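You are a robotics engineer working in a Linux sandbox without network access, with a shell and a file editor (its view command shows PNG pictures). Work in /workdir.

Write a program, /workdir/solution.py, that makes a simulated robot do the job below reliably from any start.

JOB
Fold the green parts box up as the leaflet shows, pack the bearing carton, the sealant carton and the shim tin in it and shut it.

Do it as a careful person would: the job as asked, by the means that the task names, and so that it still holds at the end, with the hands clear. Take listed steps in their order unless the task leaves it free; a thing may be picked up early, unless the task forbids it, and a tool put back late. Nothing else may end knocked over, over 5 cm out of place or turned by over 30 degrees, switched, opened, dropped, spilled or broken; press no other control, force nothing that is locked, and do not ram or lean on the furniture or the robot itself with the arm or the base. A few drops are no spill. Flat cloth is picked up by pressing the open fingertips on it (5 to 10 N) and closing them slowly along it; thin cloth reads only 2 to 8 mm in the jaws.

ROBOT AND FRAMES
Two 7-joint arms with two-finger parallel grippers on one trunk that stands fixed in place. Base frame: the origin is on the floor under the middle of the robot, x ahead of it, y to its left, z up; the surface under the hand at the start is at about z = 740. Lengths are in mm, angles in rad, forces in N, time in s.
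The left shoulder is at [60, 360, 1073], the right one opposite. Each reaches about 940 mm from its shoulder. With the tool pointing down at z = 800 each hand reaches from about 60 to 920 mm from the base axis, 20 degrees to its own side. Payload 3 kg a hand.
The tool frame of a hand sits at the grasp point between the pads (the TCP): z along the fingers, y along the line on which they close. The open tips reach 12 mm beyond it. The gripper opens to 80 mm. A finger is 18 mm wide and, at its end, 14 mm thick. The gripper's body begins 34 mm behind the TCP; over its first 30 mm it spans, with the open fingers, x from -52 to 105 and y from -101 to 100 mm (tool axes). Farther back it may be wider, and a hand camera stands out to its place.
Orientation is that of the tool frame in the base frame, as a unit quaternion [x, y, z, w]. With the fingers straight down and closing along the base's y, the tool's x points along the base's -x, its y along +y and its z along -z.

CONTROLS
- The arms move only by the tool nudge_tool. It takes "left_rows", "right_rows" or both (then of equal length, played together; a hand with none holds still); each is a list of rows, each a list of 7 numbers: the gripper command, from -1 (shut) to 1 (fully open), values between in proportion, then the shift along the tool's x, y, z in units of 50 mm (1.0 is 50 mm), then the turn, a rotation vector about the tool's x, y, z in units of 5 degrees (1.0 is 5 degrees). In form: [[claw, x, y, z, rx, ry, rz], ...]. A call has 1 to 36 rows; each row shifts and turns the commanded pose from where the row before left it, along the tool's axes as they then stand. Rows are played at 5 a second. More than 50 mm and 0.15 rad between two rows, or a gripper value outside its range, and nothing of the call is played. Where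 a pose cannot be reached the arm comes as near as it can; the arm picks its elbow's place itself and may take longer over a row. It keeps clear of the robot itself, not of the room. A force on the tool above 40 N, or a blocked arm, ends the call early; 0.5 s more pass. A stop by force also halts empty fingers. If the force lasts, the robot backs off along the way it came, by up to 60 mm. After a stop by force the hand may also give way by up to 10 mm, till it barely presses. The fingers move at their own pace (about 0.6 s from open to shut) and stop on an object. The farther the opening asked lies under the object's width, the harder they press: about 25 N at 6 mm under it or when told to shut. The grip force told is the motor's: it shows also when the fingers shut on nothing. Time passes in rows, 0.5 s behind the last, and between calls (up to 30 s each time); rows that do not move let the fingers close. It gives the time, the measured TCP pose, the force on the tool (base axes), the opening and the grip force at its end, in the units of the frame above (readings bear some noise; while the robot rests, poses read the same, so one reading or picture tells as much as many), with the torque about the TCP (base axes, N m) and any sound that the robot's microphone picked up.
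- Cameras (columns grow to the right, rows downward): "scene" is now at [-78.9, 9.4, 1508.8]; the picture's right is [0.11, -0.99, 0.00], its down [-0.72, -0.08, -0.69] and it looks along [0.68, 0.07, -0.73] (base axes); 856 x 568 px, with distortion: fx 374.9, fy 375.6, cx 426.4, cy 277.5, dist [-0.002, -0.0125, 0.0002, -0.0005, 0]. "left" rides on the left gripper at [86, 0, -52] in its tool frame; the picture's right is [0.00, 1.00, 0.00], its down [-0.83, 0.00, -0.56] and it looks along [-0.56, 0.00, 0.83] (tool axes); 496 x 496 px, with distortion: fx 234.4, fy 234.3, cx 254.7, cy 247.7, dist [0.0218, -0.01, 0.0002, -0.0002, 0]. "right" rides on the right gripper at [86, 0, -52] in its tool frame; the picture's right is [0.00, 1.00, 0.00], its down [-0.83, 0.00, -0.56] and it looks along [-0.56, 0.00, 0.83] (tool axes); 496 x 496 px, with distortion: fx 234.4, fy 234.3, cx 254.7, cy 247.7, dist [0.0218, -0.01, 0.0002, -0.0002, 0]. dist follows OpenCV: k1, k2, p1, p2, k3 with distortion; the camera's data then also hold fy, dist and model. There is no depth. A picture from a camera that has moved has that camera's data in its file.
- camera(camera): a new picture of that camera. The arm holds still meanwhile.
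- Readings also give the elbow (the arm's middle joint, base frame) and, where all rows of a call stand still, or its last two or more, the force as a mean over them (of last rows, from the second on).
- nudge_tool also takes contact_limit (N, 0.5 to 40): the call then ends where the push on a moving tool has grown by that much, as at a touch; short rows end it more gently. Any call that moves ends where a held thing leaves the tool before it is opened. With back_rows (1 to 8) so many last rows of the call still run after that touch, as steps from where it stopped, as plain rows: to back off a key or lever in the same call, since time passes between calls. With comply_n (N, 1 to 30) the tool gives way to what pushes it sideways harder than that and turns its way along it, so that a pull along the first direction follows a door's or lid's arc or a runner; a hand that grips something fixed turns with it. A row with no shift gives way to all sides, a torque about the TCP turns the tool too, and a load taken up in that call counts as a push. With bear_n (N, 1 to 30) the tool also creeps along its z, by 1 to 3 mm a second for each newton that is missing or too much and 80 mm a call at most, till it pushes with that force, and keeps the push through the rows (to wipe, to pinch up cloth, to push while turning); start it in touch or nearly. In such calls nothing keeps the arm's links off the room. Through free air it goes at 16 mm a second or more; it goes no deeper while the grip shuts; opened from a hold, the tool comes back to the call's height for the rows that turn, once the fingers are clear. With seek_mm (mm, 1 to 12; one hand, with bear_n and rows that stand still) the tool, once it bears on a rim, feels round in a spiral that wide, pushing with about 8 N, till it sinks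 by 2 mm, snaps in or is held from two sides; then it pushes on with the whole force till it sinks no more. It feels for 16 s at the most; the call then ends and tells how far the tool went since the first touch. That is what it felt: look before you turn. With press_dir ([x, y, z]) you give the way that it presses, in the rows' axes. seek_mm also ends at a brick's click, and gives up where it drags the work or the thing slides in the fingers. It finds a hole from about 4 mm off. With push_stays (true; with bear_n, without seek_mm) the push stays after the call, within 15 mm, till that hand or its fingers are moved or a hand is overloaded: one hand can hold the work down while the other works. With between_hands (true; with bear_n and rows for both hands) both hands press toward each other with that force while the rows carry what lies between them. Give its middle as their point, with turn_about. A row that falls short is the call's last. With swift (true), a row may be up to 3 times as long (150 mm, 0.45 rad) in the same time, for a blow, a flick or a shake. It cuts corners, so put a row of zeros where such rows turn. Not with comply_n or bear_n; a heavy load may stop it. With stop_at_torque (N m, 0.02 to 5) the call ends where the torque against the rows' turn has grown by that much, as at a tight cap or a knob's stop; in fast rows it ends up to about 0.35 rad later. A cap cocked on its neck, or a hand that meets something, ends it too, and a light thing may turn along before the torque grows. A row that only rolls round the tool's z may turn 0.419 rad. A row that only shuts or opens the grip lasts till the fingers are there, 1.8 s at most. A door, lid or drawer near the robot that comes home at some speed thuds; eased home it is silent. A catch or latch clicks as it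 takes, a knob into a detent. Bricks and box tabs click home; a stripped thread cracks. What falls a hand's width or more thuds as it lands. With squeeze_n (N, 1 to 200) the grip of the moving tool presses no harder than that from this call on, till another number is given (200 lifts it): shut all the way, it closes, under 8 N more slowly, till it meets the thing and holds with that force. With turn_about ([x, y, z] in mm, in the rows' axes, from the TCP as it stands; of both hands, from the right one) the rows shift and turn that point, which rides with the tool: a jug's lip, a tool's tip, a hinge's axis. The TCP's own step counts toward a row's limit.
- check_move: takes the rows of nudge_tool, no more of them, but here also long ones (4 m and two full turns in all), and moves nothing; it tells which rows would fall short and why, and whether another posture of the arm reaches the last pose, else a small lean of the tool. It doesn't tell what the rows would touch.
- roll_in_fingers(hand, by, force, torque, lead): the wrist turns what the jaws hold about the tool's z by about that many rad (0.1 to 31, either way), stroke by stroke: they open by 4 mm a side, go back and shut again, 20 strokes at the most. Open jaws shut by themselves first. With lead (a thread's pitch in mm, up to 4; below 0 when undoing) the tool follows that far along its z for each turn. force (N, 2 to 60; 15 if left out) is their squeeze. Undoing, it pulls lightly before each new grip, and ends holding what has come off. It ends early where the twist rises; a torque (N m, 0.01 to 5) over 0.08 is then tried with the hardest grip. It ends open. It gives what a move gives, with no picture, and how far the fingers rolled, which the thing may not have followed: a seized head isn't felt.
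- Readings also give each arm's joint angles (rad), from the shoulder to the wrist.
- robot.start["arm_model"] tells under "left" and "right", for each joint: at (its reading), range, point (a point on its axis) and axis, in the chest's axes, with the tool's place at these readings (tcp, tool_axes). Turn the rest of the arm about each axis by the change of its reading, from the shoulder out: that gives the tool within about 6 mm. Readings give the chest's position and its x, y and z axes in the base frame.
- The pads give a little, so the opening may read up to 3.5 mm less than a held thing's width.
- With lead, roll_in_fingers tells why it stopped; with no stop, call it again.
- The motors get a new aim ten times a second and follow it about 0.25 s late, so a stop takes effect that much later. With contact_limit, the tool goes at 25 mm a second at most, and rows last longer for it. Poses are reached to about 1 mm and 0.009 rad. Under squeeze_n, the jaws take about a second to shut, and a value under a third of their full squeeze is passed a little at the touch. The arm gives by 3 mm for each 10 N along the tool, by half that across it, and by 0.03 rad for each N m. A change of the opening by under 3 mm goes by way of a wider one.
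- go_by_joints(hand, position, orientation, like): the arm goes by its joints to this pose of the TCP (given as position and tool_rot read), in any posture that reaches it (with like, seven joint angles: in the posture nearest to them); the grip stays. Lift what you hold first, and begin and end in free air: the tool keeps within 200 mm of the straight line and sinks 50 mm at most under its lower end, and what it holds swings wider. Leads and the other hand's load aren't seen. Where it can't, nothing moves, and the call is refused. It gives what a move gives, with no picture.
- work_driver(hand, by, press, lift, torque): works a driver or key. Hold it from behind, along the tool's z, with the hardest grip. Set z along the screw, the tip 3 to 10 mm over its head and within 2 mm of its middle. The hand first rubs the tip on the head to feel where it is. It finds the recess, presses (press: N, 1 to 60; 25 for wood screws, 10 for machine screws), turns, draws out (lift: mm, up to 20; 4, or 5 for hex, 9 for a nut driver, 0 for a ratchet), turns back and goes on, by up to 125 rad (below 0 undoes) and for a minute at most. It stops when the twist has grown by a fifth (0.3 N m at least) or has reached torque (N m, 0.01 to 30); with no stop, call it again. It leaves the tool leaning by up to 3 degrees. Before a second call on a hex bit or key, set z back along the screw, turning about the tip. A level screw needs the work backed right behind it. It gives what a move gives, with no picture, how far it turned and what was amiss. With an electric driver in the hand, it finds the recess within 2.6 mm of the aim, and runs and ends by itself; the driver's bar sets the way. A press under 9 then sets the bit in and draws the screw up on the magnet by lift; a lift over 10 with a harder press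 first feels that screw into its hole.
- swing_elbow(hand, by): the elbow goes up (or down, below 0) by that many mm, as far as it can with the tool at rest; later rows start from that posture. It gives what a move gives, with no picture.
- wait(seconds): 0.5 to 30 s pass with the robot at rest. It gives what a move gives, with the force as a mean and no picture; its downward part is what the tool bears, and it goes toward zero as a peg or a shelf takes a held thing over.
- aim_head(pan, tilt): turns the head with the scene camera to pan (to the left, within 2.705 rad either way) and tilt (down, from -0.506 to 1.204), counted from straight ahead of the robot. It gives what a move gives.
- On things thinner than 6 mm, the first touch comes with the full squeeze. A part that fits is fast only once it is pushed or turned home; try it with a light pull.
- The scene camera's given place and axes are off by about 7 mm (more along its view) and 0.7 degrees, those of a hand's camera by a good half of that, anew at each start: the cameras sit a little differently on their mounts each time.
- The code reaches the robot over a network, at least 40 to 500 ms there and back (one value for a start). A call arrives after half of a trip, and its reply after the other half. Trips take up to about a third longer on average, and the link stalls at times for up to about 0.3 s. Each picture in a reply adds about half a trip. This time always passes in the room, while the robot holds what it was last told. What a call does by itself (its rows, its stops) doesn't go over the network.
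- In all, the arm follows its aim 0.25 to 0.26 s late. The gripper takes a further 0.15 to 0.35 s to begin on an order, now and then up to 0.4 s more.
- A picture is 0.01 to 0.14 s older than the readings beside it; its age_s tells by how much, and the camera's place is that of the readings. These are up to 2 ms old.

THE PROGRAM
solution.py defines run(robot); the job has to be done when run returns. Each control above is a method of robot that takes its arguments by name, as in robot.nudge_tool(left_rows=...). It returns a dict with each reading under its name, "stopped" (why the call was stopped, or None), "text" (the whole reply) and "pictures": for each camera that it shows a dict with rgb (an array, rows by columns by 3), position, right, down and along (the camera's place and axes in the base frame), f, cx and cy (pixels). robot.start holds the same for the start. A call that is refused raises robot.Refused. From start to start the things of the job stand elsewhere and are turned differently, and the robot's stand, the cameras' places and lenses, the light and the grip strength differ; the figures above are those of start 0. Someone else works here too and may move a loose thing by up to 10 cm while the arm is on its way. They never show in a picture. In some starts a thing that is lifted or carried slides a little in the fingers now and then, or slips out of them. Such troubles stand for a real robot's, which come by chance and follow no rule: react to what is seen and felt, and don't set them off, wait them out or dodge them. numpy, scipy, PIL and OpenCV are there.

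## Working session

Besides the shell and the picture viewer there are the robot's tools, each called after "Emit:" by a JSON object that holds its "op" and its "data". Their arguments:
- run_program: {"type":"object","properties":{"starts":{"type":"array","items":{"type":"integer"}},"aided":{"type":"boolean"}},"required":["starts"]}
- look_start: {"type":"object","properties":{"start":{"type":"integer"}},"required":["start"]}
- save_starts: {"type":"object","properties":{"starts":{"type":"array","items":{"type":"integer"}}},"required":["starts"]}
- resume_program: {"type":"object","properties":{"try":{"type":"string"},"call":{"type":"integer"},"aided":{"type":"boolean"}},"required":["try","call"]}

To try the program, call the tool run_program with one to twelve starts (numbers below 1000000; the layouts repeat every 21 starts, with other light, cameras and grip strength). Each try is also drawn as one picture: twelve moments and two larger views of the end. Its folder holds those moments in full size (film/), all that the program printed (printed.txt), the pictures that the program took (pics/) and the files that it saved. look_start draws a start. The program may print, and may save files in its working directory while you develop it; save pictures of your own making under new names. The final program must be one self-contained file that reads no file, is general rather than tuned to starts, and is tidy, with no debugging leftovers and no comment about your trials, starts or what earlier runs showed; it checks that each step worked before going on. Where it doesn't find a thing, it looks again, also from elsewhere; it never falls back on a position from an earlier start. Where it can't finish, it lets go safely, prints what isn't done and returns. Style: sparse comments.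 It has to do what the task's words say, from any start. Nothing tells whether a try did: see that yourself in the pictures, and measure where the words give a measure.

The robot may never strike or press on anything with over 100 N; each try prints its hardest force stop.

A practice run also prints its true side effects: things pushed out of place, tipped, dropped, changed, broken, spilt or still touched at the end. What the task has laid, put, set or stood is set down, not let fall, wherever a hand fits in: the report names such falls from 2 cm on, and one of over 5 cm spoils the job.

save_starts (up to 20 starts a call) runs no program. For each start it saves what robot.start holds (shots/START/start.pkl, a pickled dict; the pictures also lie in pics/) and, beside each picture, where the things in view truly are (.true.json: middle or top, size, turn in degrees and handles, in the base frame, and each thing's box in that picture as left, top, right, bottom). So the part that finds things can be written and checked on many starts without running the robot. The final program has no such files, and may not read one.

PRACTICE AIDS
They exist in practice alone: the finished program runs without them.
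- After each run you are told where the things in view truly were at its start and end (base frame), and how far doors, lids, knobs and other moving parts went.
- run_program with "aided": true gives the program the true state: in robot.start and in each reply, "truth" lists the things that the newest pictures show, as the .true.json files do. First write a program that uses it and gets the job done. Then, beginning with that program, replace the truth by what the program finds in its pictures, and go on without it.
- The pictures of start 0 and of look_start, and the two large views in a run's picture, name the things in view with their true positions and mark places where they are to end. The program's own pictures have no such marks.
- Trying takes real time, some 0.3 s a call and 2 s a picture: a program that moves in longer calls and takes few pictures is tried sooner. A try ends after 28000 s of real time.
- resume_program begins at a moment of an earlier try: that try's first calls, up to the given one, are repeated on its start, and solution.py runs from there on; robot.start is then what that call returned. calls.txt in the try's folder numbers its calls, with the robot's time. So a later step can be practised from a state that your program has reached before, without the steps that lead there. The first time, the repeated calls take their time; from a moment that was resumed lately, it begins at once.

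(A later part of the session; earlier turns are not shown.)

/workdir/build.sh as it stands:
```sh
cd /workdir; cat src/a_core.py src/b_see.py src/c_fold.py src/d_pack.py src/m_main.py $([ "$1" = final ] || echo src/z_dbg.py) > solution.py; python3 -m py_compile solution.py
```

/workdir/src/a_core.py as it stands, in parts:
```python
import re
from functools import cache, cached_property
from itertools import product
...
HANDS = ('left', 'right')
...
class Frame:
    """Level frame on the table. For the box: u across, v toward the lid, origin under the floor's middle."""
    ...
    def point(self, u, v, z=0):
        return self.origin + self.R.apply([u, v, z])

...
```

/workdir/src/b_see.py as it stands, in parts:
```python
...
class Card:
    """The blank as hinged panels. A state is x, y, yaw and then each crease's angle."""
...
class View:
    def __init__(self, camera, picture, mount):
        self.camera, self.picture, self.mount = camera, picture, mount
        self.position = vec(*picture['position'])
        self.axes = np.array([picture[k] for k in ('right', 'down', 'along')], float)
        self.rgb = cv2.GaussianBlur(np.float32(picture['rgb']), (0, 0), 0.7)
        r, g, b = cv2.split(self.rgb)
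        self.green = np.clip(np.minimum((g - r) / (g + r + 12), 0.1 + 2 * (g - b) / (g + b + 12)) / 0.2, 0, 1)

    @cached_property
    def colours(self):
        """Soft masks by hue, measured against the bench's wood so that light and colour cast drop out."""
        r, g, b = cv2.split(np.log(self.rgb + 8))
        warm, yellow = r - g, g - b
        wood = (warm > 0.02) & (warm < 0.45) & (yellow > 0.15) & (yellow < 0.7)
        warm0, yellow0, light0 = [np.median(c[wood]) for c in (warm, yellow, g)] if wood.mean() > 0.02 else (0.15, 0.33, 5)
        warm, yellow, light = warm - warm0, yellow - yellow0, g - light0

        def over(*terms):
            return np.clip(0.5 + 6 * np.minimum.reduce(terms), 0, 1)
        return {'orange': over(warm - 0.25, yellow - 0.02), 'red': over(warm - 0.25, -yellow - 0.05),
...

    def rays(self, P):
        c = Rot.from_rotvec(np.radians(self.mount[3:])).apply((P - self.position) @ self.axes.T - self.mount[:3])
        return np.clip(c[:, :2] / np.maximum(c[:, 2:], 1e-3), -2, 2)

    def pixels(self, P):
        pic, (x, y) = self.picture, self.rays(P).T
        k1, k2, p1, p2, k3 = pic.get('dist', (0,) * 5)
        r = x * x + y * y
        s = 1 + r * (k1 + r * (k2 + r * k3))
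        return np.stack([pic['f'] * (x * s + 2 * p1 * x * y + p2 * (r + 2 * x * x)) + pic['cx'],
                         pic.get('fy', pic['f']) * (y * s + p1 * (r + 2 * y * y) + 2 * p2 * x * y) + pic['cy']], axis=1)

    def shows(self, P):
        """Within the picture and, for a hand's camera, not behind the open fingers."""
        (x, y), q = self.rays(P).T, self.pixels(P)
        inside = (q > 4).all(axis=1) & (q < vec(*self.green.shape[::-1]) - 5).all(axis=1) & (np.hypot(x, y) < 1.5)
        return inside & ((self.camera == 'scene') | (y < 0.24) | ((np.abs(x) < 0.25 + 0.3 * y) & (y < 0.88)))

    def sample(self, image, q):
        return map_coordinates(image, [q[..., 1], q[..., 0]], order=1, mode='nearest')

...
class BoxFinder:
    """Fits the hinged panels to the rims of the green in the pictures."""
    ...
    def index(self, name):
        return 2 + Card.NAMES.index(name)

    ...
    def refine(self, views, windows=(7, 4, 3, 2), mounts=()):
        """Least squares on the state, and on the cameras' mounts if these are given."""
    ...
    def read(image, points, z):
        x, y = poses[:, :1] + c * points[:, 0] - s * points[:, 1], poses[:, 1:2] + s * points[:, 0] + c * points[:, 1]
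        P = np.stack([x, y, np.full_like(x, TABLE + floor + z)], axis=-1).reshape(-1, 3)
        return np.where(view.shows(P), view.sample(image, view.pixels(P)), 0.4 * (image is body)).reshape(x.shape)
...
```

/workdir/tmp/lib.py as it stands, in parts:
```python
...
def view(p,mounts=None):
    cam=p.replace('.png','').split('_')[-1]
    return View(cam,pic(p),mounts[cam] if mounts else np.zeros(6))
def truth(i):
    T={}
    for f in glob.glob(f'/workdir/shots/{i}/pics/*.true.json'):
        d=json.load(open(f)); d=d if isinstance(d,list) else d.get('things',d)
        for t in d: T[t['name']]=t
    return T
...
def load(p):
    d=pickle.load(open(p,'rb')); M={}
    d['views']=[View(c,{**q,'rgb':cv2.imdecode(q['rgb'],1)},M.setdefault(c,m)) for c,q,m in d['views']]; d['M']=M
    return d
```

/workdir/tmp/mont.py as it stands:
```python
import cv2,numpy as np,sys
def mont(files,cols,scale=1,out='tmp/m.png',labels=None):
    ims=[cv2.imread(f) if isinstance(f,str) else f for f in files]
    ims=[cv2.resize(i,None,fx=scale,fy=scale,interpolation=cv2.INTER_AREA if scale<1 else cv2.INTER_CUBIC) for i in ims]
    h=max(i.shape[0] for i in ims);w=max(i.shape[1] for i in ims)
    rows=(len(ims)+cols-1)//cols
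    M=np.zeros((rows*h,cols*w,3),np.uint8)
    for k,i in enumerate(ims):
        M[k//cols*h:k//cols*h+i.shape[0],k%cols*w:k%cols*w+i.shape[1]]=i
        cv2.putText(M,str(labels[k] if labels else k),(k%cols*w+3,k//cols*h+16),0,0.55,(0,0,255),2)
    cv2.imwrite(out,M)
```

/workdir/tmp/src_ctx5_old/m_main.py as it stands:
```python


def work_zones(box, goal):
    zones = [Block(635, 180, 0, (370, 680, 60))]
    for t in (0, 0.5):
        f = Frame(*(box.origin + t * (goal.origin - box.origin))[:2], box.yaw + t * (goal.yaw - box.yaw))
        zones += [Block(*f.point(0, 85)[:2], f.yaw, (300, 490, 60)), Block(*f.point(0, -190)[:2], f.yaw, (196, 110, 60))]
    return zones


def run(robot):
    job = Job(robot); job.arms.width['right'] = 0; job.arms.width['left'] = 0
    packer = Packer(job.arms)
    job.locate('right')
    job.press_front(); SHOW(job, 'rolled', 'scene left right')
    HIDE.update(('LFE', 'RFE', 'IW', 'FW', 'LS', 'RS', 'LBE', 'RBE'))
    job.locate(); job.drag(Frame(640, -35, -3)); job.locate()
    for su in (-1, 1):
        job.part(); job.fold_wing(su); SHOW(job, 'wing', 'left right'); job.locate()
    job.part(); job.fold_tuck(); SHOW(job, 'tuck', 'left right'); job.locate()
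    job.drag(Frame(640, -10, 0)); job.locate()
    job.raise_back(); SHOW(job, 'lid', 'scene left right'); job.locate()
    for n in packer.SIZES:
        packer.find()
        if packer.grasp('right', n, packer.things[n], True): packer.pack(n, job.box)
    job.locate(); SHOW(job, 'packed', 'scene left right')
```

```bash
cd /workdir && cat src/d_pack.py src/m_main.py src/z_dbg.py
```

```text
class Block(Frame):
    """An upright block on the table: a thing to pack, or something to keep clear of."""

    def __init__(self, x, y, yaw, size, floor=0):
        super().__init__(x, y, yaw)
        self.size, self.floor = vec(*size), floor

    def gap(self, points):
        out = np.abs(self.local(points) - [0, 0, self.floor + self.size[2] / 2]) - self.size / 2
        return (np.linalg.norm(np.maximum(out, 0), axis=1) + np.minimum(out[:, :2].max(axis=1), 0) * (out[:, 2] < 0)).min()

    def rim(self):
        t = np.linspace(-0.5, 0.5, 9)
        return self.origin + self.R.apply(np.array([(a, b, 0.3) for a in t for b in t if max(abs(a), abs(b)) == 0.5]) * self.size)


class Disc(Block):
    def gap(self, points):
        p = self.local(points)
        out = np.stack([np.hypot(p[:, 0], p[:, 1]) - self.size[0] / 2, p[:, 2] - self.floor - self.size[2]], axis=1)
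        return (np.linalg.norm(np.maximum(out, 0), axis=1) + np.minimum(out.max(axis=1), 0)).min()

    def rim(self):
        return self.origin + np.array([(cosd(a), sind(a), 0.6) for a in range(0, 360, 15)]) * self.size / 2


def thing_at(name, x, y, yaw, floor=0):
    return (Disc if name == 'shim tin' else Block)(x, y, yaw, THINGS[name][0], floor)


@cache
def hand_hull(width):
    fingers = [(x, s * (width / 2 + y), z) for x in (-9, 9) for s in (-1, 1) for y, z in ((0, TIP), (14, TIP), (14, -7), (26, -25))]
    body = [(x, y, -34) for x in (-20, 20) for y in np.linspace(-102, 102, 9)]
    mounts = [(x, y, -46) for x in (-55, -35, 50, 72, 105) for y in (-15, 15)]
    wrist = [(r * cosd(a), r * sind(a), z) for r, z in ((50, -100), (60, -150)) for a in range(0, 360, 30)]
    return np.array(fingers + body + mounts + wrist, float)


def in_reach(hand, p, R, spare=4):
    """Whether the arm is long enough for this pose and the wrist has the travel for it."""
    axis = R.apply(UP)
    d = np.append(SHOULDER[hand], 1073) - (p - 207 * axis)
    along = d @ axis
    yaw, lean = yaw_and_lean(hand, R)
    roll = wrap(yaw - np.degrees(np.arctan2(-d[1], -d[0])) - (45 if hand == 'right' else -45))
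    cramped = np.linalg.norm(lean) > 23 and np.linalg.norm(p[:2] - SHOULDER[hand]) < 690
    return np.hypot(along, np.linalg.norm(d - along * axis) - 88) < 719 - spare and abs(roll) < 154 and not cramped


class Packer:
    """Finds and moves the three things."""
    BERTHS = {'sealant carton': (40, 0), 'bearing carton': (-29, 30), 'shim tin': (-29, -36)}
    STANDS = {'sealant carton': (612, -234, 90), 'bearing carton': (696, -246, 0), 'shim tin': (792, -246, 0)}
    TIP_HEIGHT = 8

    def __init__(self, arms, eyes, room):
        self.arms, self.eyes, self.room = arms, eyes, room
        self.things, self.fixed, self.tray, self.held = {}, [], None, None

    def in_tray(self, p):
        return self.tray is not None and np.abs(self.tray.local(p)[:2]).max() < 88

    def sight(self, view, name, least=0.72):
        likeness, x, y, yaw = find_thing(view, name)
        floor = 3 * self.in_tray(vec(x, y, TABLE))
        if floor:
            likeness, x, y, yaw = find_thing(view, name, floor)
        if likeness > least:
            self.things[name] = thing_at(name, x, y, yaw, floor)
        return likeness > least

    def find(self, names, tray_first=False):
        """Look for these things, from one place after another."""
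        missing = list(names)
        spots = [(640, -140, 1000), (750, -140, 1000), (560, -260, 1020)]
        if self.tray:
            spots.insert(0 if tray_first else 1, self.tray.point(15, -60, 230))
        else:
            spots.insert(2, (700, 20, 1000))
        for spot in spots:
            self.arms.fly({'right': (vec(*spot), attitude(0), 80)}, 180, 40)
            view, = self.eyes.views('right')
            missing = [name for name in missing if not self.sight(view, name)]
            if not missing:
                return
        view, = self.eyes.views('scene')
        for name in missing:
            if not self.sight(view, name, 0.5):
                raise Trouble(f'the {name} was not found')

    def clear_of(self, name, hull, gap=4):
        cell = np.clip((hull[:, :2] - BENCH[0, 0, :2]) / 4, 0, vec(*self.room.shape) - 1).astype(int)
        return self.room[cell[:, 0], cell[:, 1]].min() > 16 and all(t.gap(hull) > gap for t in self.others(name))

    def others(self, name):
        return [t for n, t in self.things.items() if n != name] + self.fixed

    def grasp(self, hand, name, thing, upright=False):
        """The best grasp (position, orientation, opening), or None. Far things are taken with the hand leant back."""
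        length, width, _ = thing.size
        step = 15 if name == 'shim tin' else 90 if length == width else 180
        slack = 6 if name == 'shim tin' else length / 2 - 14
        home = inward(hand, thing.origin)[:2]
        options = []
        for yaw, twist in product(thing.yaw + np.arange(0, 360, step), (0, -10, 10, -18, 18) if step == 90 and not upright else (0,)):
            yaw += twist
            x, y = vec(cosd(yaw), sind(yaw)), vec(-sind(yaw), cosd(yaw))
            x, y = x * np.sign(x @ home), y * np.sign(y @ home)
            for lean, side, off in [(0, 0, 0)] if upright else product((0, 10, 20, 28, 35, 40, 45, 48), (0, 5, 9), (0, slack / 2, slack)):
                for spare in (24,) if twist else (24, 12):
                    cost = lean + 4 * (side + abs(twist)) + off / 3 + (24 - spare) * 2 + abs(wrap(yaw - YAW_MID[hand])) / 30
                    options.append((cost, yaw, lean * x + side * y, np.append(off * x, 0), width + spare))
        for _, yaw, lean, off, opening in sorted(options, key=lambda o: o[0]):
            R = attitude(yaw, lean)
            p = thing.origin + off + UP * (thing.floor + (4 + tip_drop(R, opening) if lean.any() else TIP + self.TIP_HEIGHT))
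            if in_reach(hand, p, R):
                hull = p + R.apply(hand_hull(opening))
                if hull[:, 2].min() > TABLE + 3.5 and self.clear_of(name, hull, 3):
                    return p, R, opening

    def holds(self, hand, name):
        return THINGS[name][0][1] - 13 < self.arms.opening(hand) < THINGS[name][0][1] + 4

    def take(self, hand, name, upright=False):
        """Take the thing after a close look at it; the grasp, or None if it has moved or slipped."""
        arms = self.arms
        for attempt in range(2):
            thought = self.things[name]
            grasp = self.grasp(hand, name, thought, upright)
            if not grasp:
                return None
            arms.fly({hand: (grasp[0] + 65 * UP, grasp[1], 80)})
            if not self.sight(self.eyes.views(hand)[0], name, 0.6):
                return None
            if np.linalg.norm(self.things[name].origin - thought.origin) < 15:
                break
        else:
            return None
        grasp = self.grasp(hand, name, self.things[name], upright)
        if not grasp:
            return None
        p, R, opening = grasp
        arms.fly({hand: (p + (65 if self.in_tray(p) else 24) * UP, R, opening)}, 70)
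        if arms.go(hand, p, step=4, contact_limit=6):
            arms.grip(hand, 0)
            if self.holds(hand, name):
                self.held = hand, name
                return grasp
        self.release(hand, opening)

    def release(self, hand, opening):
        self.held = None
        self.arms.grip(hand, opening)
        self.arms.shift(hand, 75 * UP, free=True)

    def bring(self, hand, name, path):
        """Carry the held thing along the path and set it down at its end; False if it was lost on the way."""
        arms, (p, R) = self.arms, path[-1]
        for goal in path[:-1] + [(p + 14 * UP, R)]:
            for _ in range(2):
                if arms.play({hand: [goal]}, step=20, free=True) or not self.holds(hand, name):
                    break
            if not self.holds(hand, name):
                self.release(hand, 70)
                return False
        arms.touch(hand, -17 * UP, 2.5)
        self.release(hand, THINGS[name][0][1] + 9)
        return True

    def stand(self, hand, name, grasp, zones):
        """Where to put a thing out of the way, or at least nearer to the right hand: the hand's pose there, or None."""
        thing, others = self.things[name], self.others(name)
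        x0, y0, yaw0 = self.STANDS[name]
        span = 180 if name == 'sealant carton' else 90
        spins = {0} if name == 'shim tin' else {wrap(yaw0 - thing.yaw, 0, span), wrap(yaw0 + 90 - thing.yaw, 0, span), 0}
        options = sorted(product(range(612, 850, 12), range(-270, 100, 12), spins),
                         key=lambda o: np.hypot(o[0] - x0, o[1] - y0) + abs(wrap(thing.yaw + o[2] - yaw0, 0, span)) / 2)
        for parked, room in ((True, 30), (True, 16), (False, 25)):
            for x, y, spin in options:
                to = thing_at(name, x, y, thing.yaw + spin)
                rim = to.rim()
                if rim[:, 0].min() < 590 or rim[:, 1].min() < -296 or any(t.gap(rim) < room for t in others):
                    continue
                if any(z.gap(rim) < 8 for z in zones) if parked else self.grasp('right', name, thing, True):
                    continue
                p, R = to.point(*thing.local(grasp[0])), turn(UP, spin) * grasp[1]
                if in_reach(hand, p, R) and self.clear_of(name, p + R.apply(hand_hull(thing.size[1] + 9))) and self.grasp('right', name, to, True):
                    return p, R

    def move(self, name, zones):
        """One go at putting a thing where the right hand can take it upright and it is out of the zones."""
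        for hand in HANDS[::-1]:
            grasp = self.grasp(hand, name, self.things[name])
            if grasp and self.stand(hand, name, grasp, zones):
                if hand == 'left':
                    self.arms.fly({'right': (vec(520, -330, 1000), attitude(0), 80)}, slack=40)
                grasp = self.take(hand, name)
                if grasp:
                    p, R = self.stand(hand, name, grasp, zones) or grasp[:2]
                    self.bring(hand, name, [q[:2] for q in self.arms.flight(hand, p + 30 * UP, R, 0, p[2] - TABLE - TIP + 30)] + [(p, R)])
                if hand == 'left':
                    self.arms.fly({'left': (vec(520, 330, 1000), attitude(0), 80)}, slack=40)
                return True
        return False

    def clear(self, zones):
        """Make room for folding."""
        for _ in range(10):
            self.find(THINGS)
            names = [n for n, t in self.things.items() if min(z.gap(t.rim()) for z in zones) < 0 or not self.grasp('right', n, t, True)]
            if not names:
                return
            try:
                if not any(self.move(name, zones) for name in names):
                    break
            except Miss:
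                self.back_off()
        raise Trouble('there is no room to fold: the ' + names[0] + ' could not be moved')

    def back_off(self):
        if self.held:
            hand, name = self.held
            self.arms.touch(hand, (TABLE + TIP + 3 - self.arms.aim[hand][0][2]) * UP, 2.5)
            self.release(hand, THINGS[name][0][1] + 12)

    def packed(self, name):
        return np.abs(self.tray.local(self.things[name].rim())[:, :2]).max() < 87

    def berth(self, name):
        """The hand's pose for setting the thing down in the tray, at its own place or the nearest free one."""
        u0, v0 = self.BERTHS[name]
        inside = [t for n, t in self.things.items() if n != name and self.in_tray(t.origin)]
        for du, dv in sorted(product(range(-100, 101, 4), repeat=2), key=lambda d: np.hypot(*d)):
            p, R = self.tray.point(u0 + du, v0 + dv, 3 + TIP + self.TIP_HEIGHT), self.tray.tool(90)
            to = thing_at(name, *p[:2], self.tray.yaw + 90, 3)
            hull = p + R.apply(hand_hull(to.size[1] + 9))
            if np.abs(self.tray.local(to.rim())[:, :2]).max() < 76 and np.abs(self.tray.local(hull[:16])[:, :2]).max() < 89:
                if all(t.gap(np.concatenate([to.rim(), hull[:16]])) > 2 for t in inside):
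                    return p, R
        raise Trouble(f'there is no room left for the {name}')

    def put_in(self, name):
        p, R = self.berth(name)
        grasp = self.take('right', name, True)
        if grasp:
            low, high = TABLE + TIP + self.TIP_HEIGHT + 28, TABLE + TIP + self.TIP_HEIGHT + 69
            gate = self.tray.point(self.tray.local(p)[0], -112 - THINGS[name][0][0] / 2)
            path = [(np.append(grasp[0][:2], high), grasp[1])]
            if self.tray.local(grasp[0])[1] < -175 and name != 'sealant carton':
                path = [(np.append(grasp[0][:2], low), grasp[1])]
            path += [(np.append(gate[:2], high), R), (np.append(p[:2], high), R), (p, R)]
            self.bring('right', name, path)

    def pack(self, box):
        self.tray = box
        walls = [(0, -93, 186, 10), (0, 93, 186, 4), (-92, 0, 4, 190), (92, 0, 4, 190)]
        self.fixed = [Block(*box.point(u, v)[:2], box.yaw, (du, dv, 58 if v < 0 else 54)) for u, v, du, dv in walls]
        self.find(THINGS)
        for name in THINGS:
            for _ in range(6):
                if self.packed(name):
                    break
                try:
                    if self.grasp('right', name, self.things[name], True):
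                        self.put_in(name)
                    elif not self.move(name, [Block(*box.origin[:2], box.yaw, (250, 250, 60))]):
                        break
                except Miss:
                    self.back_off()
                self.find([name], tray_first=True)
            if not self.packed(name):
                raise Trouble(f'the {name} could not be packed')


def work_zones(box):
    """What the blank and the hands sweep over while it is slid, folded and pulled."""
    zones = [Block(635, 180, 0, (370, 680, 60))]
    for f in (box, between(box, BLANK_PLACE, 0.5)):
        zones += [Block(*f.point(0, 85)[:2], f.yaw, (300, 490, 60)), Block(*f.point(0, -190)[:2], f.yaw, (196, 110, 60))]
    return zones


def run(robot):
    arms, eyes = Arms(robot), Eyes(robot)
    folder, packer = Folder(arms, eyes), None
    to_do = ['fold the box', 'pack it', 'shut it']
    try:
        views = folder.find_blank()
        packer = Packer(arms, eyes, room_map(views, folder.box))
        arms.fly({'left': (vec(560, 380, 1000), attitude(0), 80)}, slack=40)
        packer.clear(work_zones(folder.box))
        folder.look()
        folder.fold()
        to_do.pop(0)
        packer.pack(folder.box)
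        to_do.pop(0)
        folder.look('back')
        folder.shut()
        print('The box is folded, packed and shut.')
    except (Trouble, Miss, robot.Refused) as trouble:
        if packer:
            packer.back_off()
        folder.back_off()
        print(f"Not done: {', '.join(to_do)} ({str(trouble) or 'a move fell short'}).")


np.set_printoptions(precision=1, suppress=True, linewidth=200)
import json, pickle, traceback
DBG = {'truth': {}, 'n': 0}
ABBR = {'front': 'front wall', 'top': 'wall top', 'inner': 'inner wall', 'back': 'back wall', 'lid': 'lid', 'flap': 'lid flap'}
for _s, _n in ((-1, 'left'), (1, 'right')):
    ABBR.update({('side', _s): _n + ' side', ('wing', _s): _n + ' lid wing', ('ear', _s, 1): _n + ' back ear', ('ear', _s, -1): _n + ' front ear'})
ab = lambda n: ''.join(w[0] for w in n.split()).upper()


def _note(self, r, old=Arms.note):
    old(self, r)
    open('log.txt', 'a').write(json.dumps({k: (v if isinstance(v, (str, float, int, type(None))) else list(v)) for k, v in r.items() if k not in ('pictures', 'truth', 'chest axes')}) + '\n')
    known = ('stops so far', 't:', 'left_', 'right_', 'chest', 'head', 'left joints', 'right joints')
    for l in r['text'].split('\n'):
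        if not l.startswith(known) and 'as much as was asked' not in l and 'held thing' not in l: print('  ! t%.0f' % r['t'], l[:150])
Arms.note = _note


def _views(self, *cams):
    out = []
    for c in cams:
        r = self.robot.camera(camera=c)
        DBG['truth'].update({x['name'].replace('green parts box ', ''): x for x in r.get('truth', [])})
        out.append(View(c, r['pictures'][c], self.mounts[c]))
    DBG['views'] = DBG.get('views', [])[-5:] + out
    return out
Eyes.views = _views


def _refine(self, views, *a, old=BoxFinder.refine, **k):
    before = self.state.copy()
    q = old(self, views, *a, **k)
    DBG['q'] = q; DBG['last'] = views
    return q
BoxFinder.refine = _refine


def REPORT(self, tag, before):
    T, f = DBG['truth'], self.fit
    b = T.get('green parts box')
    DBG['n'] += 1
    pickle.dump(dict(tag=tag, before=before, after=f.state.copy(), truth=dict(T), views=[(v.camera, {**v.picture, 'rgb': cv2.imencode('.png', v.picture['rgb'])[1]}, v.mount.copy()) for v in DBG['last']]), open('look%02d.pkl' % DBG['n'], 'wb'))
    s = ' '.join(f"{ab(ABBR[n])}={f[n]:.0f}" + (f"/{T[ABBR[n]]['now']:.0f}" if ABBR[n] in T else '') for n in Card.NAMES[1:]
                 if n in tag or (ABBR[n] in T and abs(T[ABBR[n]]['now'] - f[n]) > 4))
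    print('t%.0f L%d q%.2f' % (self.arms.reply['t'], DBG['n'], DBG['q']), f.state[:3], 'err', f.state[:3] - [*b['centre'][:2], b['yaw']] if b else '', s)


def _look(self, *creases, old=Folder.look):
    DBG['truth'] = {}; before = self.fit.state.copy()
    try:
        old(self, *creases)
    finally:
        REPORT(self, creases, before)
Folder.look = _look


def _find_blank(self, old=Folder.find_blank):
    try:
        return old(self)
    finally:
        REPORT(self, (), self.fit.state.copy()); print('  mounts', *[np.round(m, 2).tolist() for m in list(self.eyes.mounts.values())[:2]])
Folder.find_blank = _find_blank


def _sight(self, view, name, *a, old=Packer.sight):
    ok = old(self, view, name, *a)
    T = DBG['truth'].get(name)
    if not ok: print('  unseen', name, '%.2f' % find_thing(view, name)[0], T and T['centre'])
    elif T:
        t = self.things[name]; e = np.append(t.origin[:2] - T['centre'][:2], wrap(t.yaw - T['yaw'], 0, 90) * (name != 'shim tin'))
        if np.abs(e).max() > 3: print('  off', name, e)
    return ok
Packer.sight = _sight


def _take(self, hand, name, *a, old=Packer.take):
    g = old(self, hand, name, *a)
    print('t%.0f take' % self.arms.reply['t'], name[:4], hand, g and (g[0], *yaw_and_lean(hand, g[1]), g[2]), '%.1f' % self.arms.opening(hand))
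    return g
Packer.take = _take


def _bring(self, hand, name, path, old=Packer.bring):
    ok = old(self, hand, name, path); print('  brought', ok, path[-1][0]); return ok
Packer.bring = _bring


def _bear(self, hand, pusher, path, force, old=Folder.bear_along):
    try:
        old(self, hand, pusher, path, force)
    finally:
        print('  bear', FORCE(self, hand), self.box.R.inv().apply(self.arms.pose(hand)[0] - path[-1][0]))
Folder.bear_along = _bear


def _miss(self, *a):
    print('  MISS', [(f.name, f.lineno) for f in traceback.extract_stack()[-5:-1]])
Miss.__init__ = _miss


def _lean(self, hand, force, old=Arms.lean_on):
    old(self, hand, force); print('  lean', self.force(hand), '%.1f' % self.opening(hand), self.clicks)
Arms.lean_on = _lean


def SHOW(job, tag='', cams='scene'):
    DBG['truth'] = {}
    job.eyes.views(*cams.split()); T = DBG['truth']
    b = T.get('green parts box', {})
    print(tag, FORCE(job, 'left'), FORCE(job, 'right'), *[int(x) for x in b.get('centre', [])], b.get('yaw'), b.get('tilt') or '', ' '.join(f"{ab(n)}={t['now']:.1f}" for n, t in T.items() if ab(n) in ('BW', 'L', 'LF', 'LLW', 'RLW')))


def FORCE(job, h):
    return job.box.R.inv().apply(job.arms.force(h))
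```

```bash
cd /workdir && cat tmp/lib.py tmp/t6.py && ls runs/036_start*/look*.pkl && cat runs/036_start10/printed.txt runs/036_start5/printed.txt runs/036_start3/printed.txt
```

```text
import json,glob,sys,time,pickle
sys.path.insert(0,'/workdir/tmp')
from mont import mont
exec(''.join(open('/workdir/src/'+f).read() for f in ('a_core.py','b_see.py')))
np.set_printoptions(precision=1,suppress=True,linewidth=200)
def pic(p):
    p=p.replace('.png',''); c=json.load(open(p+'.json')); c['rgb']=cv2.imread(p+'.png')[...,::-1].copy(); return c
def view(p,mounts=None):
    cam=p.replace('.png','').split('_')[-1]
    return View(cam,pic(p),mounts[cam] if mounts else np.zeros(6))
def truth(i):
    T={}
    for f in glob.glob(f'/workdir/shots/{i}/pics/*.true.json'):
        d=json.load(open(f)); d=d if isinstance(d,list) else d.get('things',d)
        for t in d: T[t['name']]=t
    return T
def draw(F,v,s=2,win=2):
    im=cv2.resize(v.picture['rgb'][...,::-1],None,fx=s,fy=s,interpolation=cv2.INTER_CUBIC)
    pick,q,n,off=F.match(F.state,v,win)
    for a,o in zip(q,off):
        cv2.circle(im,tuple(int(x) for x in (a+0.5)*s*16),22,(0,0,255) if not abs(o)<1.3 else (255,0,255) if abs(o)>0.6 else (0,255,255),-1,cv2.LINE_AA,4)
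    return im
def load(p):
    d=pickle.load(open(p,'rb')); M={}
    d['views']=[View(c,{**q,'rgb':cv2.imdecode(q['rgb'],1)},M.setdefault(c,m)) for c,q,m in d['views']]; d['M']=M
    return d
from lib import *
d=load(sys.argv[1]); F=BoxFinder(); F.state=d['after']
vs=d['views'][:int(sys.argv[2]) if sys.argv[2:] else 6]
mont([draw(F,v,1.5) for v in vs]+[np.uint8(cv2.cvtColor(cv2.resize(v.green,None,fx=1.5,fy=1.5),cv2.COLOR_GRAY2BGR)*255) for v in vs],2,0.8)
for v in vs:
    P=Frame(*F.state[:3]).point(0,0,3)[None]; print(v.camera,[v.sample(v.rgb[...,k],v.pixels(P)) for k in range(3)])
runs/036_start10/look01.pkl
runs/036_start10/look02.pkl
runs/036_start10/look03.pkl
runs/036_start10/look04.pkl
runs/036_start10/look05.pkl
runs/036_start3/look01.pkl
runs/036_start3/look02.pkl
runs/036_start3/look03.pkl
runs/036_start3/look04.pkl
runs/036_start3/look05.pkl
runs/036_start5/look01.pkl
t15 L1 q0.85 [644.8 200.2  -1.8] err [-0.2  1.2  0.2] 
  mounts [0.6, -3.29, -0.57, -0.37, -0.43, -0.04] [-0.99, 4.78, 1.01, 0.18, -0.41, 0.23]
  off bearing carton [ 4.1 -2.4 -0.2]
  off shim tin [ 3.3 -1.6 -0. ]
t45 take seal right (array([830. ,  -7.8, 759.3]), np.float64(-13.42984609428298), array([-27.2,   6.5]), np.float64(56.0)) 31.3
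  brought True [ 784.5 -186.   759.3]
  off bearing carton [ 3.9 -2.4 -0.5]
  off shim tin [ 3.1 -1.4 -0. ]
t69 L2 q0.83 [645.2 200.3  -1.8] err [0.2 1.3 0.2] 
t94 L3 q0.85 [639.6 131.1  -2.2] err [-0.4  1.1 -0.2] 
  bear [-5.9 -2.6 -1.8] [ 0.4 -0.7  0. ]
  bear [-4.4 -1.8 -1.8] [-2.  -0.2 -1.3]
t160 L4 q0.82 [641.3 129.    1.4] err [0.3 2.  0.4] LS=88/87
  bear [ 4.8  0.5 -2.4] [ 0.2  1.5 -1.5]
  bear [ 3.4 -1.4 -2.3] [ 0.9  0.3 -1.1]
  ! t222 right hand out of reach, approached as far as the arm can: row 3 (row 3: the arm would meet the other arm; short by 27.0 mm and 0.0 rad)
  ! t223 right hand out of reach, approached as far as the arm can: row 1 (row 1: the arm would meet the other arm; short by 28.0 mm and 0.0 rad)
  MISS [('achieve', 620), ('_look', 1327), ('look', 589), ('fly', 210)]
t223 L5 q0.82 [641.3 129.    1.4] err  RS=87
Not done: fold the box, pack it, shut it (a move fell short).
t76 L1 q0.35 [704.7 272.4  19. ] err [ 0.7 -0.6 -0. ] 
  mounts [-2.75, -2.41, 0.06, -0.01, 0.47, 0.12] [1.23, 2.02, -5.34, -0.04, 0.02, -0.12]
Not done: fold the box, pack it, shut it (the flat box was not found).
t12 L1 q0.96 [713.3  40.5  -0.4] err [ 0.3 -0.5  0.6] 
  mounts [-1.21, 1.88, -1.54, -0.25, -0.23, 0.12] [4.08, 2.62, -4.68, -0.09, -0.23, -0.27]
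t36 take bear right (array([ 582. , -161.8,  760.5]), np.float64(29.4078274399796), array([-0., -0.]), np.float64(76.0)) 51.8
  brought True [ 744.  -246.   760.5]
  off bearing carton [ 4.6 -2.2  0.9]
t67 take shim right (array([ 923.1, -207.6,  759.4]), np.float64(180.0), array([-35.,   0.]), np.float64(77.0)) 52.3
  brought True [ 834.  -246.   759.4]
  off bearing carton [ 4.  -2.3 -0.8]
  off shim tin [ 3.1 -0.7  0. ]
t91 L2 q0.98 [713.4  40.   -0.4] err [ 0.4 -1.   0.6] 
t113 L3 q0.97 [639.8 130.   -2.1] err [-0.2 -0.  -0.1] 
  bear [-5.   0.  -1.8] [-0.4 -1.  -0.8]
  bear [-4.4  1.4 -2.3] [-2.6 -0.1 -1. ]
t171 L4 q0.94 [640.7 128.7   1.4] err [-0.3 -0.3  0.4] LS=87/86
  bear [ 6.   0.9 -1.1] [0.3 1.7 0.2]
  bear [ 3.3  1.6 -2. ] [ 1.7 -0.6  0.1]
  ! t225 right hand out of reach, approached as far as the arm can: row 3 (row 3: the arm would meet the other arm; short by 32.0 mm and 0.0 rad)
  ! t226 right hand out of reach, approached as far as the arm can: row 1 (row 1: the arm would meet the other arm; short by 28.0 mm and 0.0 rad)
  MISS [('achieve', 620), ('_look', 1327), ('look', 589), ('fly', 210)]
t226 L5 q0.94 [640.7 128.7   1.4] err  RS=87
Not done: fold the box, pack it, shut it (a move fell short).
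```

```bash
cd /workdir && cat tmp/mock.py tmp/t1.py tmp/t3.py
```

```text
from lib import *
exec(''.join(open('/workdir/src/'+f).read() for f in ('c_fold.py','d_pack.py','m_main.py')))
def SHOW(*a): pass
import inspect
class Rob:
    class Refused(Exception): pass
    def __init__(s,i):
        s.i=i; T=truth(i); s.T=T; s.t=0; s.calls=0; s.bad=set(); s.moves=[]
        s.P={'left':(vec(480,293,998),DOWN),'right':(vec(648,-197,1003),DOWN)}; s.w={'left':80,'right':80}; s.f={h:[0,0,0] for h in HANDS}
        s.items={n:[*T[n]['centre'][:2],T[n]['yaw']] for n in THINGS}; s.held=None; s.start=s.rep()
    def rep(s,**k):
        r=dict(text='',stopped=None,t=s.t,**k)
        for h in HANDS: r.update({h+'_position':s.P[h][0].tolist(),h+'_tool_rot':s.P[h][1].as_quat().tolist(),h+'_grip_width':s.w[h],h+'_force':s.f[h]})
        return r
    def wait(s,seconds): s.t+=seconds; return s.rep(heard='click, click')
    def nudge_tool(s,**k):
        s.calls+=1; names=[f.function for f in inspect.stack()[1:9]]
        for h in HANDS:
            rows=k.get(h+'_rows')
            if not rows: continue
            assert 1<=len(rows)<=36; n=len(rows)
            for r in rows:
                assert np.linalg.norm(r[1:4])<=1 and np.radians(np.linalg.norm(r[4:])*5)<=0.15 and -1<=r[0]<=1,(r,names)
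                p,R=s.P[h]; s.P[h]=(p+R.apply(vec(*r[1:4])*50),R*Rot.from_rotvec(np.radians(vec(*r[4:])*5)))
                p,R=s.P[h]; axis=R.apply(UP); d=np.append(SHOULDER[h],1073)-(p-207*axis); al=d@axis
                e=np.hypot(al,np.linalg.norm(d-al*axis)-88)-719
                roll=wrap(yaw_and_lean(h,R)[0]-np.degrees(np.arctan2(-d[1],-d[0]))-(45 if h=='right' else -45))
                who=[x for x in names if x not in('play','go','fly','must','shift','<lambda>','achieve','stay','grip')][:2]
                if e>0 or abs(roll)>158: s.bad.add((h[0],*who,'reach' if e>0 else 'roll'))
            s.w[h]=(r[0]+1)*40
            s.f[h]=[0,0,k['bear_n']] if k.get('push_stays') else [0,0,35] if 'lean_on' in names else [0,0,0]
            if r[0]==-1:
                if 'take' in names and not s.held:
                    nm=min(s.items,key=lambda n:np.linalg.norm(s.items[n][:2]-p[:2])); it=s.items[nm]
                    s.held=(h,nm,R.inv().apply(vec(*it[:2],750)-p),it[2]-yaw_and_lean(h,R)[0],R,it[2]); s.moves.append(h[0]+nm[2]+'%.0f'%np.linalg.norm(yaw_and_lean(h,R)[1]))
                if s.held and s.held[0]==h:
                    s.w[h]=THINGS[s.held[1]][0][1]; s.items[s.held[1]]=[*(p+R.apply(s.held[2]))[:2],s.held[5]+np.degrees((R*s.held[4].inv()).as_rotvec()[2])]
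                if 'drag' in names or 'roll_front' in names: s.w[h]=9
                if 'raise_back' in names and h=='left': s.w[h]=2.5
            elif s.held and s.held[0]==h: s.held=None
        s.t+=n*0.2+1
        return s.rep()
def fb(self):
    r=self.arms.robot; b=r.T['green parts box']; self.fit.state[:3]=*b['centre'][:2],b['yaw']
    return [view(p) for p in sorted(glob.glob(f'shots/{r.i}/pics/*.png')) if 'scene' not in p]
Folder.find_blank=fb
Eyes.views=lambda self,*c:[None]*len(c)
BoxFinder.search=BoxFinder.swing=lambda *a:None; BoxFinder.refine=lambda *a:1
def sight(self,view,name,least=0):
    it=self.arms.robot.items[name]; self.things[name]=thing_at(name,*it,3*self.in_tray(vec(*it[:2],740))); return True
Packer.sight=sight
for i in map(int,sys.argv[1:]) if sys.argv[1:] else range(20):
    r=Rob(i); t=time.time(); print(i,end=' '); run(r); print('   ',r.calls,int(r.t),'%.0fs'%(time.time()-t),r.moves,sorted(r.bad))
from lib import *
for i in range(0,20,3):
    t=time.time()
    vs=[view(p) for p in sorted(glob.glob(f'shots/{i}/pics/*.png')) if 'true' not in p]
    F=BoxFinder(); F.state[:3]=700,200,0
    F.search(vs,240,20,42,6); a=F.state[:3].copy()
    F.search(vs,18,6,6,2)
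    hv=[v for v in vs if v.camera!='scene']
    q=F.refine(hv)
    T=truth(i)['green parts box']
    print(i,a-[*T['centre'][:2],T['yaw']],F.state[:3]-[*T['centre'][:2],T['yaw']],'%.2f %.1fs'%(q,time.time()-t))
    if i==0: mont([draw(F,v) for v in hv],2,0.8)
from lib import *
maps=[]
for i in range(20):
    t=time.time(); T=truth(i); out=[]
    vs=[view(p) for p in sorted(glob.glob(f'shots/{i}/pics/*.png'))]
    for v in vs[1:]:
        for n in THINGS:
            r=find_thing(v,n); span={'s':180,'b':90}[n[0]]
            e=np.array(r[1:])-[*T[n]['centre'][:2],T[n]['yaw']]; e[2]=wrap(e[2],0,span)*(n!='shim tin')
            out.append('%.2f(%3.0f %3.0f %2.0f)'%(r[0],*e))
    print(i,*out,'%.1f'%(time.time()-t))
    free=np.nanmax([np.nan_to_num(from_above(v,v.colours['wood'])) for v in vs],axis=0)
    maps.append(cv2.cvtColor(np.uint8(free[::-1,::-1]*255),cv2.COLOR_GRAY2BGR))
mont(maps,4,1.2)
```

```bash
cd /workdir && cat > tmp/t7.py <<'EOF'
from lib import *
C=Card()
for i in range(20):
    T=truth(i)['green parts box']; f=Frame(*T['centre'][:2],T['yaw']); out=[]
    for p in sorted(glob.glob(f'shots/{i}/pics/*.png')):
        v=view(p)
        P=np.array([f.point(u,w,3) for u in range(-70,71,14) for w in range(-190,350,14)])
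        ok=v.shows(P)
        if ok.sum()<20: continue
        q=v.pixels(P[ok]); c=np.array([v.sample(v.rgb[...,k],q) for k in range(3)]).T
        r,g,b=cv2.split(np.log(v.rgb+8)); warm,yellow=r-g,g-b
        wood=(warm>0.02)&(warm<0.45)&(yellow>0.15)&(yellow<0.7)
        l=np.log(c+8)
        out.append('%s card w %.2f..%.2f y %.2f..%.2f g%3.0f | wood %.2f %.2f'%(v.camera[0],*np.percentile(l[:,0]-l[:,1],[10,90]),*np.percentile(l[:,1]-l[:,2],[10,90]),np.median(c[:,1]),np.median(warm[wood]),np.median(yellow[wood])))
    print(i,'   '.join(out))
EOF
python3 tmp/t7.py
```

```text
0 l card w -0.45..-0.40 y 0.23..0.26 g154 | wood 0.11 0.24   r card w -0.42..-0.37 y 0.27..0.29 g137 | wood 0.14 0.26   s card w -0.41..-0.00 y 0.11..0.28 g145 | wood 0.15 0.26
1 l card w -0.45..-0.40 y 0.22..0.24 g137 | wood 0.12 0.22   r card w -0.43..-0.38 y 0.24..0.26 g145 | wood 0.14 0.24   s card w -0.48..-0.43 y 0.19..0.21 g133 | wood 0.09 0.22
2 l card w -0.39..-0.34 y 0.27..0.29 g113 | wood 0.18 0.27   r card w -0.40..-0.34 y 0.27..0.29 g132 | wood 0.17 0.27   s card w -0.42..-0.37 y 0.24..0.26 g111 | wood 0.14 0.25
3 l card w -0.41..-0.36 y 0.23..0.26 g153 | wood 0.12 0.24   r card w -0.40..-0.35 y 0.22..0.24 g155 | wood 0.12 0.23   s card w -0.39..-0.33 y 0.22..0.25 g201 | wood 0.13 0.24
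4 l card w -0.43..-0.38 y 0.24..0.26 g169 | wood 0.10 0.25   r card w -0.35..-0.30 y 0.29..0.32 g189 | wood 0.12 0.27   s card w -0.40..-0.35 y 0.24..0.27 g184 | wood 0.10 0.24
5 l card w -0.34..-0.29 y 0.35..0.38 g135 | wood 0.15 0.23   r card w -0.34..-0.29 y 0.31..0.33 g148 | wood 0.21 0.31   s card w -0.34..-0.29 y 0.32..0.34 g136 | wood 0.20 0.29
6 l card w -0.42..-0.37 y 0.22..0.24 g174 | wood 0.14 0.23   r card w -0.42..-0.38 y 0.24..0.26 g139 | wood 0.14 0.24   s card w -0.47..-0.42 y 0.17..0.19 g157 | wood 0.10 0.19
7 l card w -0.46..-0.41 y 0.20..0.22 g 87 | wood 0.12 0.23   r card w -0.49..-0.44 y 0.18..0.20 g 95 | wood 0.09 0.20   s card w -0.44..-0.40 y 0.20..0.22 g 82 | wood 0.13 0.22
8 l card w -0.34..-0.30 y 0.32..0.34 g151 | wood 0.19 0.30   r card w -0.40..-0.35 y 0.29..0.32 g147 | wood 0.15 0.29   s card w -0.40..-0.35 y 0.30..0.33 g124 | wood 0.16 0.31
9 l card w -0.42..-0.37 y 0.26..0.29 g142 | wood 0.15 0.27   r card w -0.40..-0.35 y 0.25..0.27 g150 | wood 0.16 0.25   s card w -0.44..-0.39 y 0.25..0.27 g131 | wood 0.13 0.26
10 l card w -0.46..-0.41 y 0.26..0.29 g129 | wood 0.10 0.27   r card w -0.41..-0.36 y 0.28..0.30 g132 | wood 0.15 0.27   s card w -0.43..-0.32 y 0.25..0.27 g149 | wood 0.12 0.25
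11 l card w -0.45..-0.41 y 0.25..0.28 g123 | wood 0.12 0.26   r card w -0.39..-0.35 y 0.29..0.31 g134 | wood 0.17 0.29   s card w -0.47..-0.42 y 0.25..0.28 g129 | wood 0.10 0.25
12 l card w -0.42..-0.37 y 0.25..0.28 g129 | wood 0.15 0.26   r card w -0.33..-0.29 y 0.30..0.32 g124 | wood 0.22 0.30   s card w -0.45..-0.39 y 0.24..0.27 g103 | wood 0.11 0.26
13 l card w -0.43..-0.38 y 0.25..0.28 g122 | wood 0.14 0.26   r card w -0.43..-0.38 y 0.26..0.28 g121 | wood 0.14 0.25   s card w -0.41..-0.36 y 0.25..0.27 g119 | wood 0.15 0.27
14 l card w -0.40..-0.35 y 0.32..0.34 g134 | wood 0.16 0.31   r card w -0.41..-0.36 y 0.30..0.32 g132 | wood 0.15 0.29   s card w -0.41..-0.36 y 0.30..0.32 g129 | wood 0.14 0.29
15 l card w -0.42..-0.37 y 0.28..0.30 g183 | wood 0.11 0.28   r card w -0.38..-0.34 y 0.29..0.32 g186 | wood 0.13 0.29   s card w -0.39..-0.34 y 0.30..0.32 g149 | wood 0.15 0.30
16 l card w -0.38..-0.33 y 0.30..0.32 g118 | wood 0.18 0.30   r card w -0.44..-0.39 y 0.26..0.28 g137 | wood 0.12 0.25   s card w -0.37..-0.33 y 0.28..0.31 g100 | wood 0.19 0.29
17 l card w -0.42..-0.37 y 0.25..0.27 g125 | wood 0.15 0.26   r card w -0.45..-0.40 y 0.24..0.26 g136 | wood 0.12 0.24   s card w -0.43..-0.39 y 0.24..0.26 g122 | wood 0.14 0.25
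18 l card w -0.34..-0.30 y 0.30..0.32 g124 | wood 0.22 0.30   r card w -0.35..-0.30 y 0.28..0.30 g148 | wood 0.20 0.28   s card w -0.39..-0.35 y 0.27..0.30 g153 | wood 0.16 0.27
19 l card w -0.40..-0.35 y 0.26..0.28 g129 | wood 0.17 0.26   r card w -0.45..-0.41 y 0.26..0.28 g146 | wood 0.11 0.26   s card w -0.40..-0.35 y 0.28..0.30 g119 | wood 0.17 0.28
```

```bash
cd /workdir && python3 - <<'EOF'
s=open('src/b_see.py').read()
old=s[s.index("        self.rgb = cv2.GaussianBlur"):s.index("    def rays(self, P):")]
new='''        self.rgb = cv2.GaussianBlur(np.float32(picture['rgb']), (0, 0), 0.7)
        # Hues are measured against the bench's wood, so that light and colour cast drop out.
        r, g, b = cv2.split(np.log(self.rgb + 8))
        warm, yellow = r - g, g - b
        wood = (warm > 0.02) & (warm < 0.45) & (yellow > 0.15) & (yellow < 0.7)
        warm0, yellow0, light0 = [np.median(c[wood]) for c in (warm, yellow, g)] if wood.mean() > 0.02 else (0.15, 0.27, 5)
        warm, yellow, light = warm - warm0, yellow - yellow0, g - light0

        def over(*terms):
            return np.clip(0.5 + 6 * np.minimum.reduce(terms), 0, 1)
        self.green = np.clip(np.minimum((-warm - 0.12) / 0.3, (yellow + 0.3) / 0.15), 0, 1)
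        self.colours = {'orange': over(warm - 0.25, yellow - 0.02), 'red': over(warm - 0.25, -yellow - 0.05),
                        'blue': over(-warm - 0.25, -yellow - 0.45), 'white': over(-yellow - 0.45 * yellow0, 0.3 - np.abs(warm + warm0), light + 0.5)}

'''
s=s.replace(old,new)
open('src/b_see.py','w').write(s)
s=open('src/a_core.py').read().replace("from functools import cache, cached_property","from functools import cache")
open('src/a_core.py','w').write(s)
EOF
cat > tmp/t8.py <<'EOF'
from lib import *
for p in sys.argv[1:]:
    d=load(p); F=BoxFinder(); F.state=d['after'].copy()
    first='look01' in p
    q=F.refine(d['views'],(7,4,3,2,2),[d['M'][h] for h in HANDS] if first else ())
    b=d['truth'].get('green parts box')
    print(p[5:],d['tag'],'q%.2f'%q,F.state[:3]-[*b['centre'][:2],b['yaw']] if b else '',F.state[3:][np.abs(F.state[3:])>1])
EOF
python3 tmp/t8.py runs/036_start*/look*.pkl; python3 tmp/t6.py runs/036_start10/look04.pkl
```

```text
036_start10/look01.pkl () q0.86 [-0.2  1.2  0.2] []
036_start10/look02.pkl () q0.83 [0.1 1.3 0.2] []
036_start10/look03.pkl () q0.84 [-0.4  1.2 -0.2] []
036_start10/look04.pkl (('side', -1),) q0.83 [0.3 2.  0.4] [ 87.7 -14.  -15.1]
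036_start10/look05.pkl (('side', 1),) q0.76  [ 87.7 -14.  -15.1  82.   -3.2]
036_start3/look01.pkl () q0.96 [ 0.3 -0.5  0.6] []
036_start3/look02.pkl () q0.98 [ 0.4 -1.   0.6] []
036_start3/look03.pkl () q0.97 [-0.2 -0.  -0.1] []
036_start3/look04.pkl (('side', -1),) q0.95 [-0.3 -0.3  0.4] [ 86.7 -14.  -13.4]
036_start3/look05.pkl (('side', 1),) q0.71  [ 86.9 -14.  -13.2  82.5 -11.2]
036_start5/look01.pkl () q0.95 [ 1.1 -0.7  0. ] []
left [array([45.5], dtype=float32), array([77.2], dtype=float32), array([55.4], dtype=float32)]
right [array([50.2], dtype=float32), array([80.2], dtype=float32), array([56.7], dtype=float32)]
```

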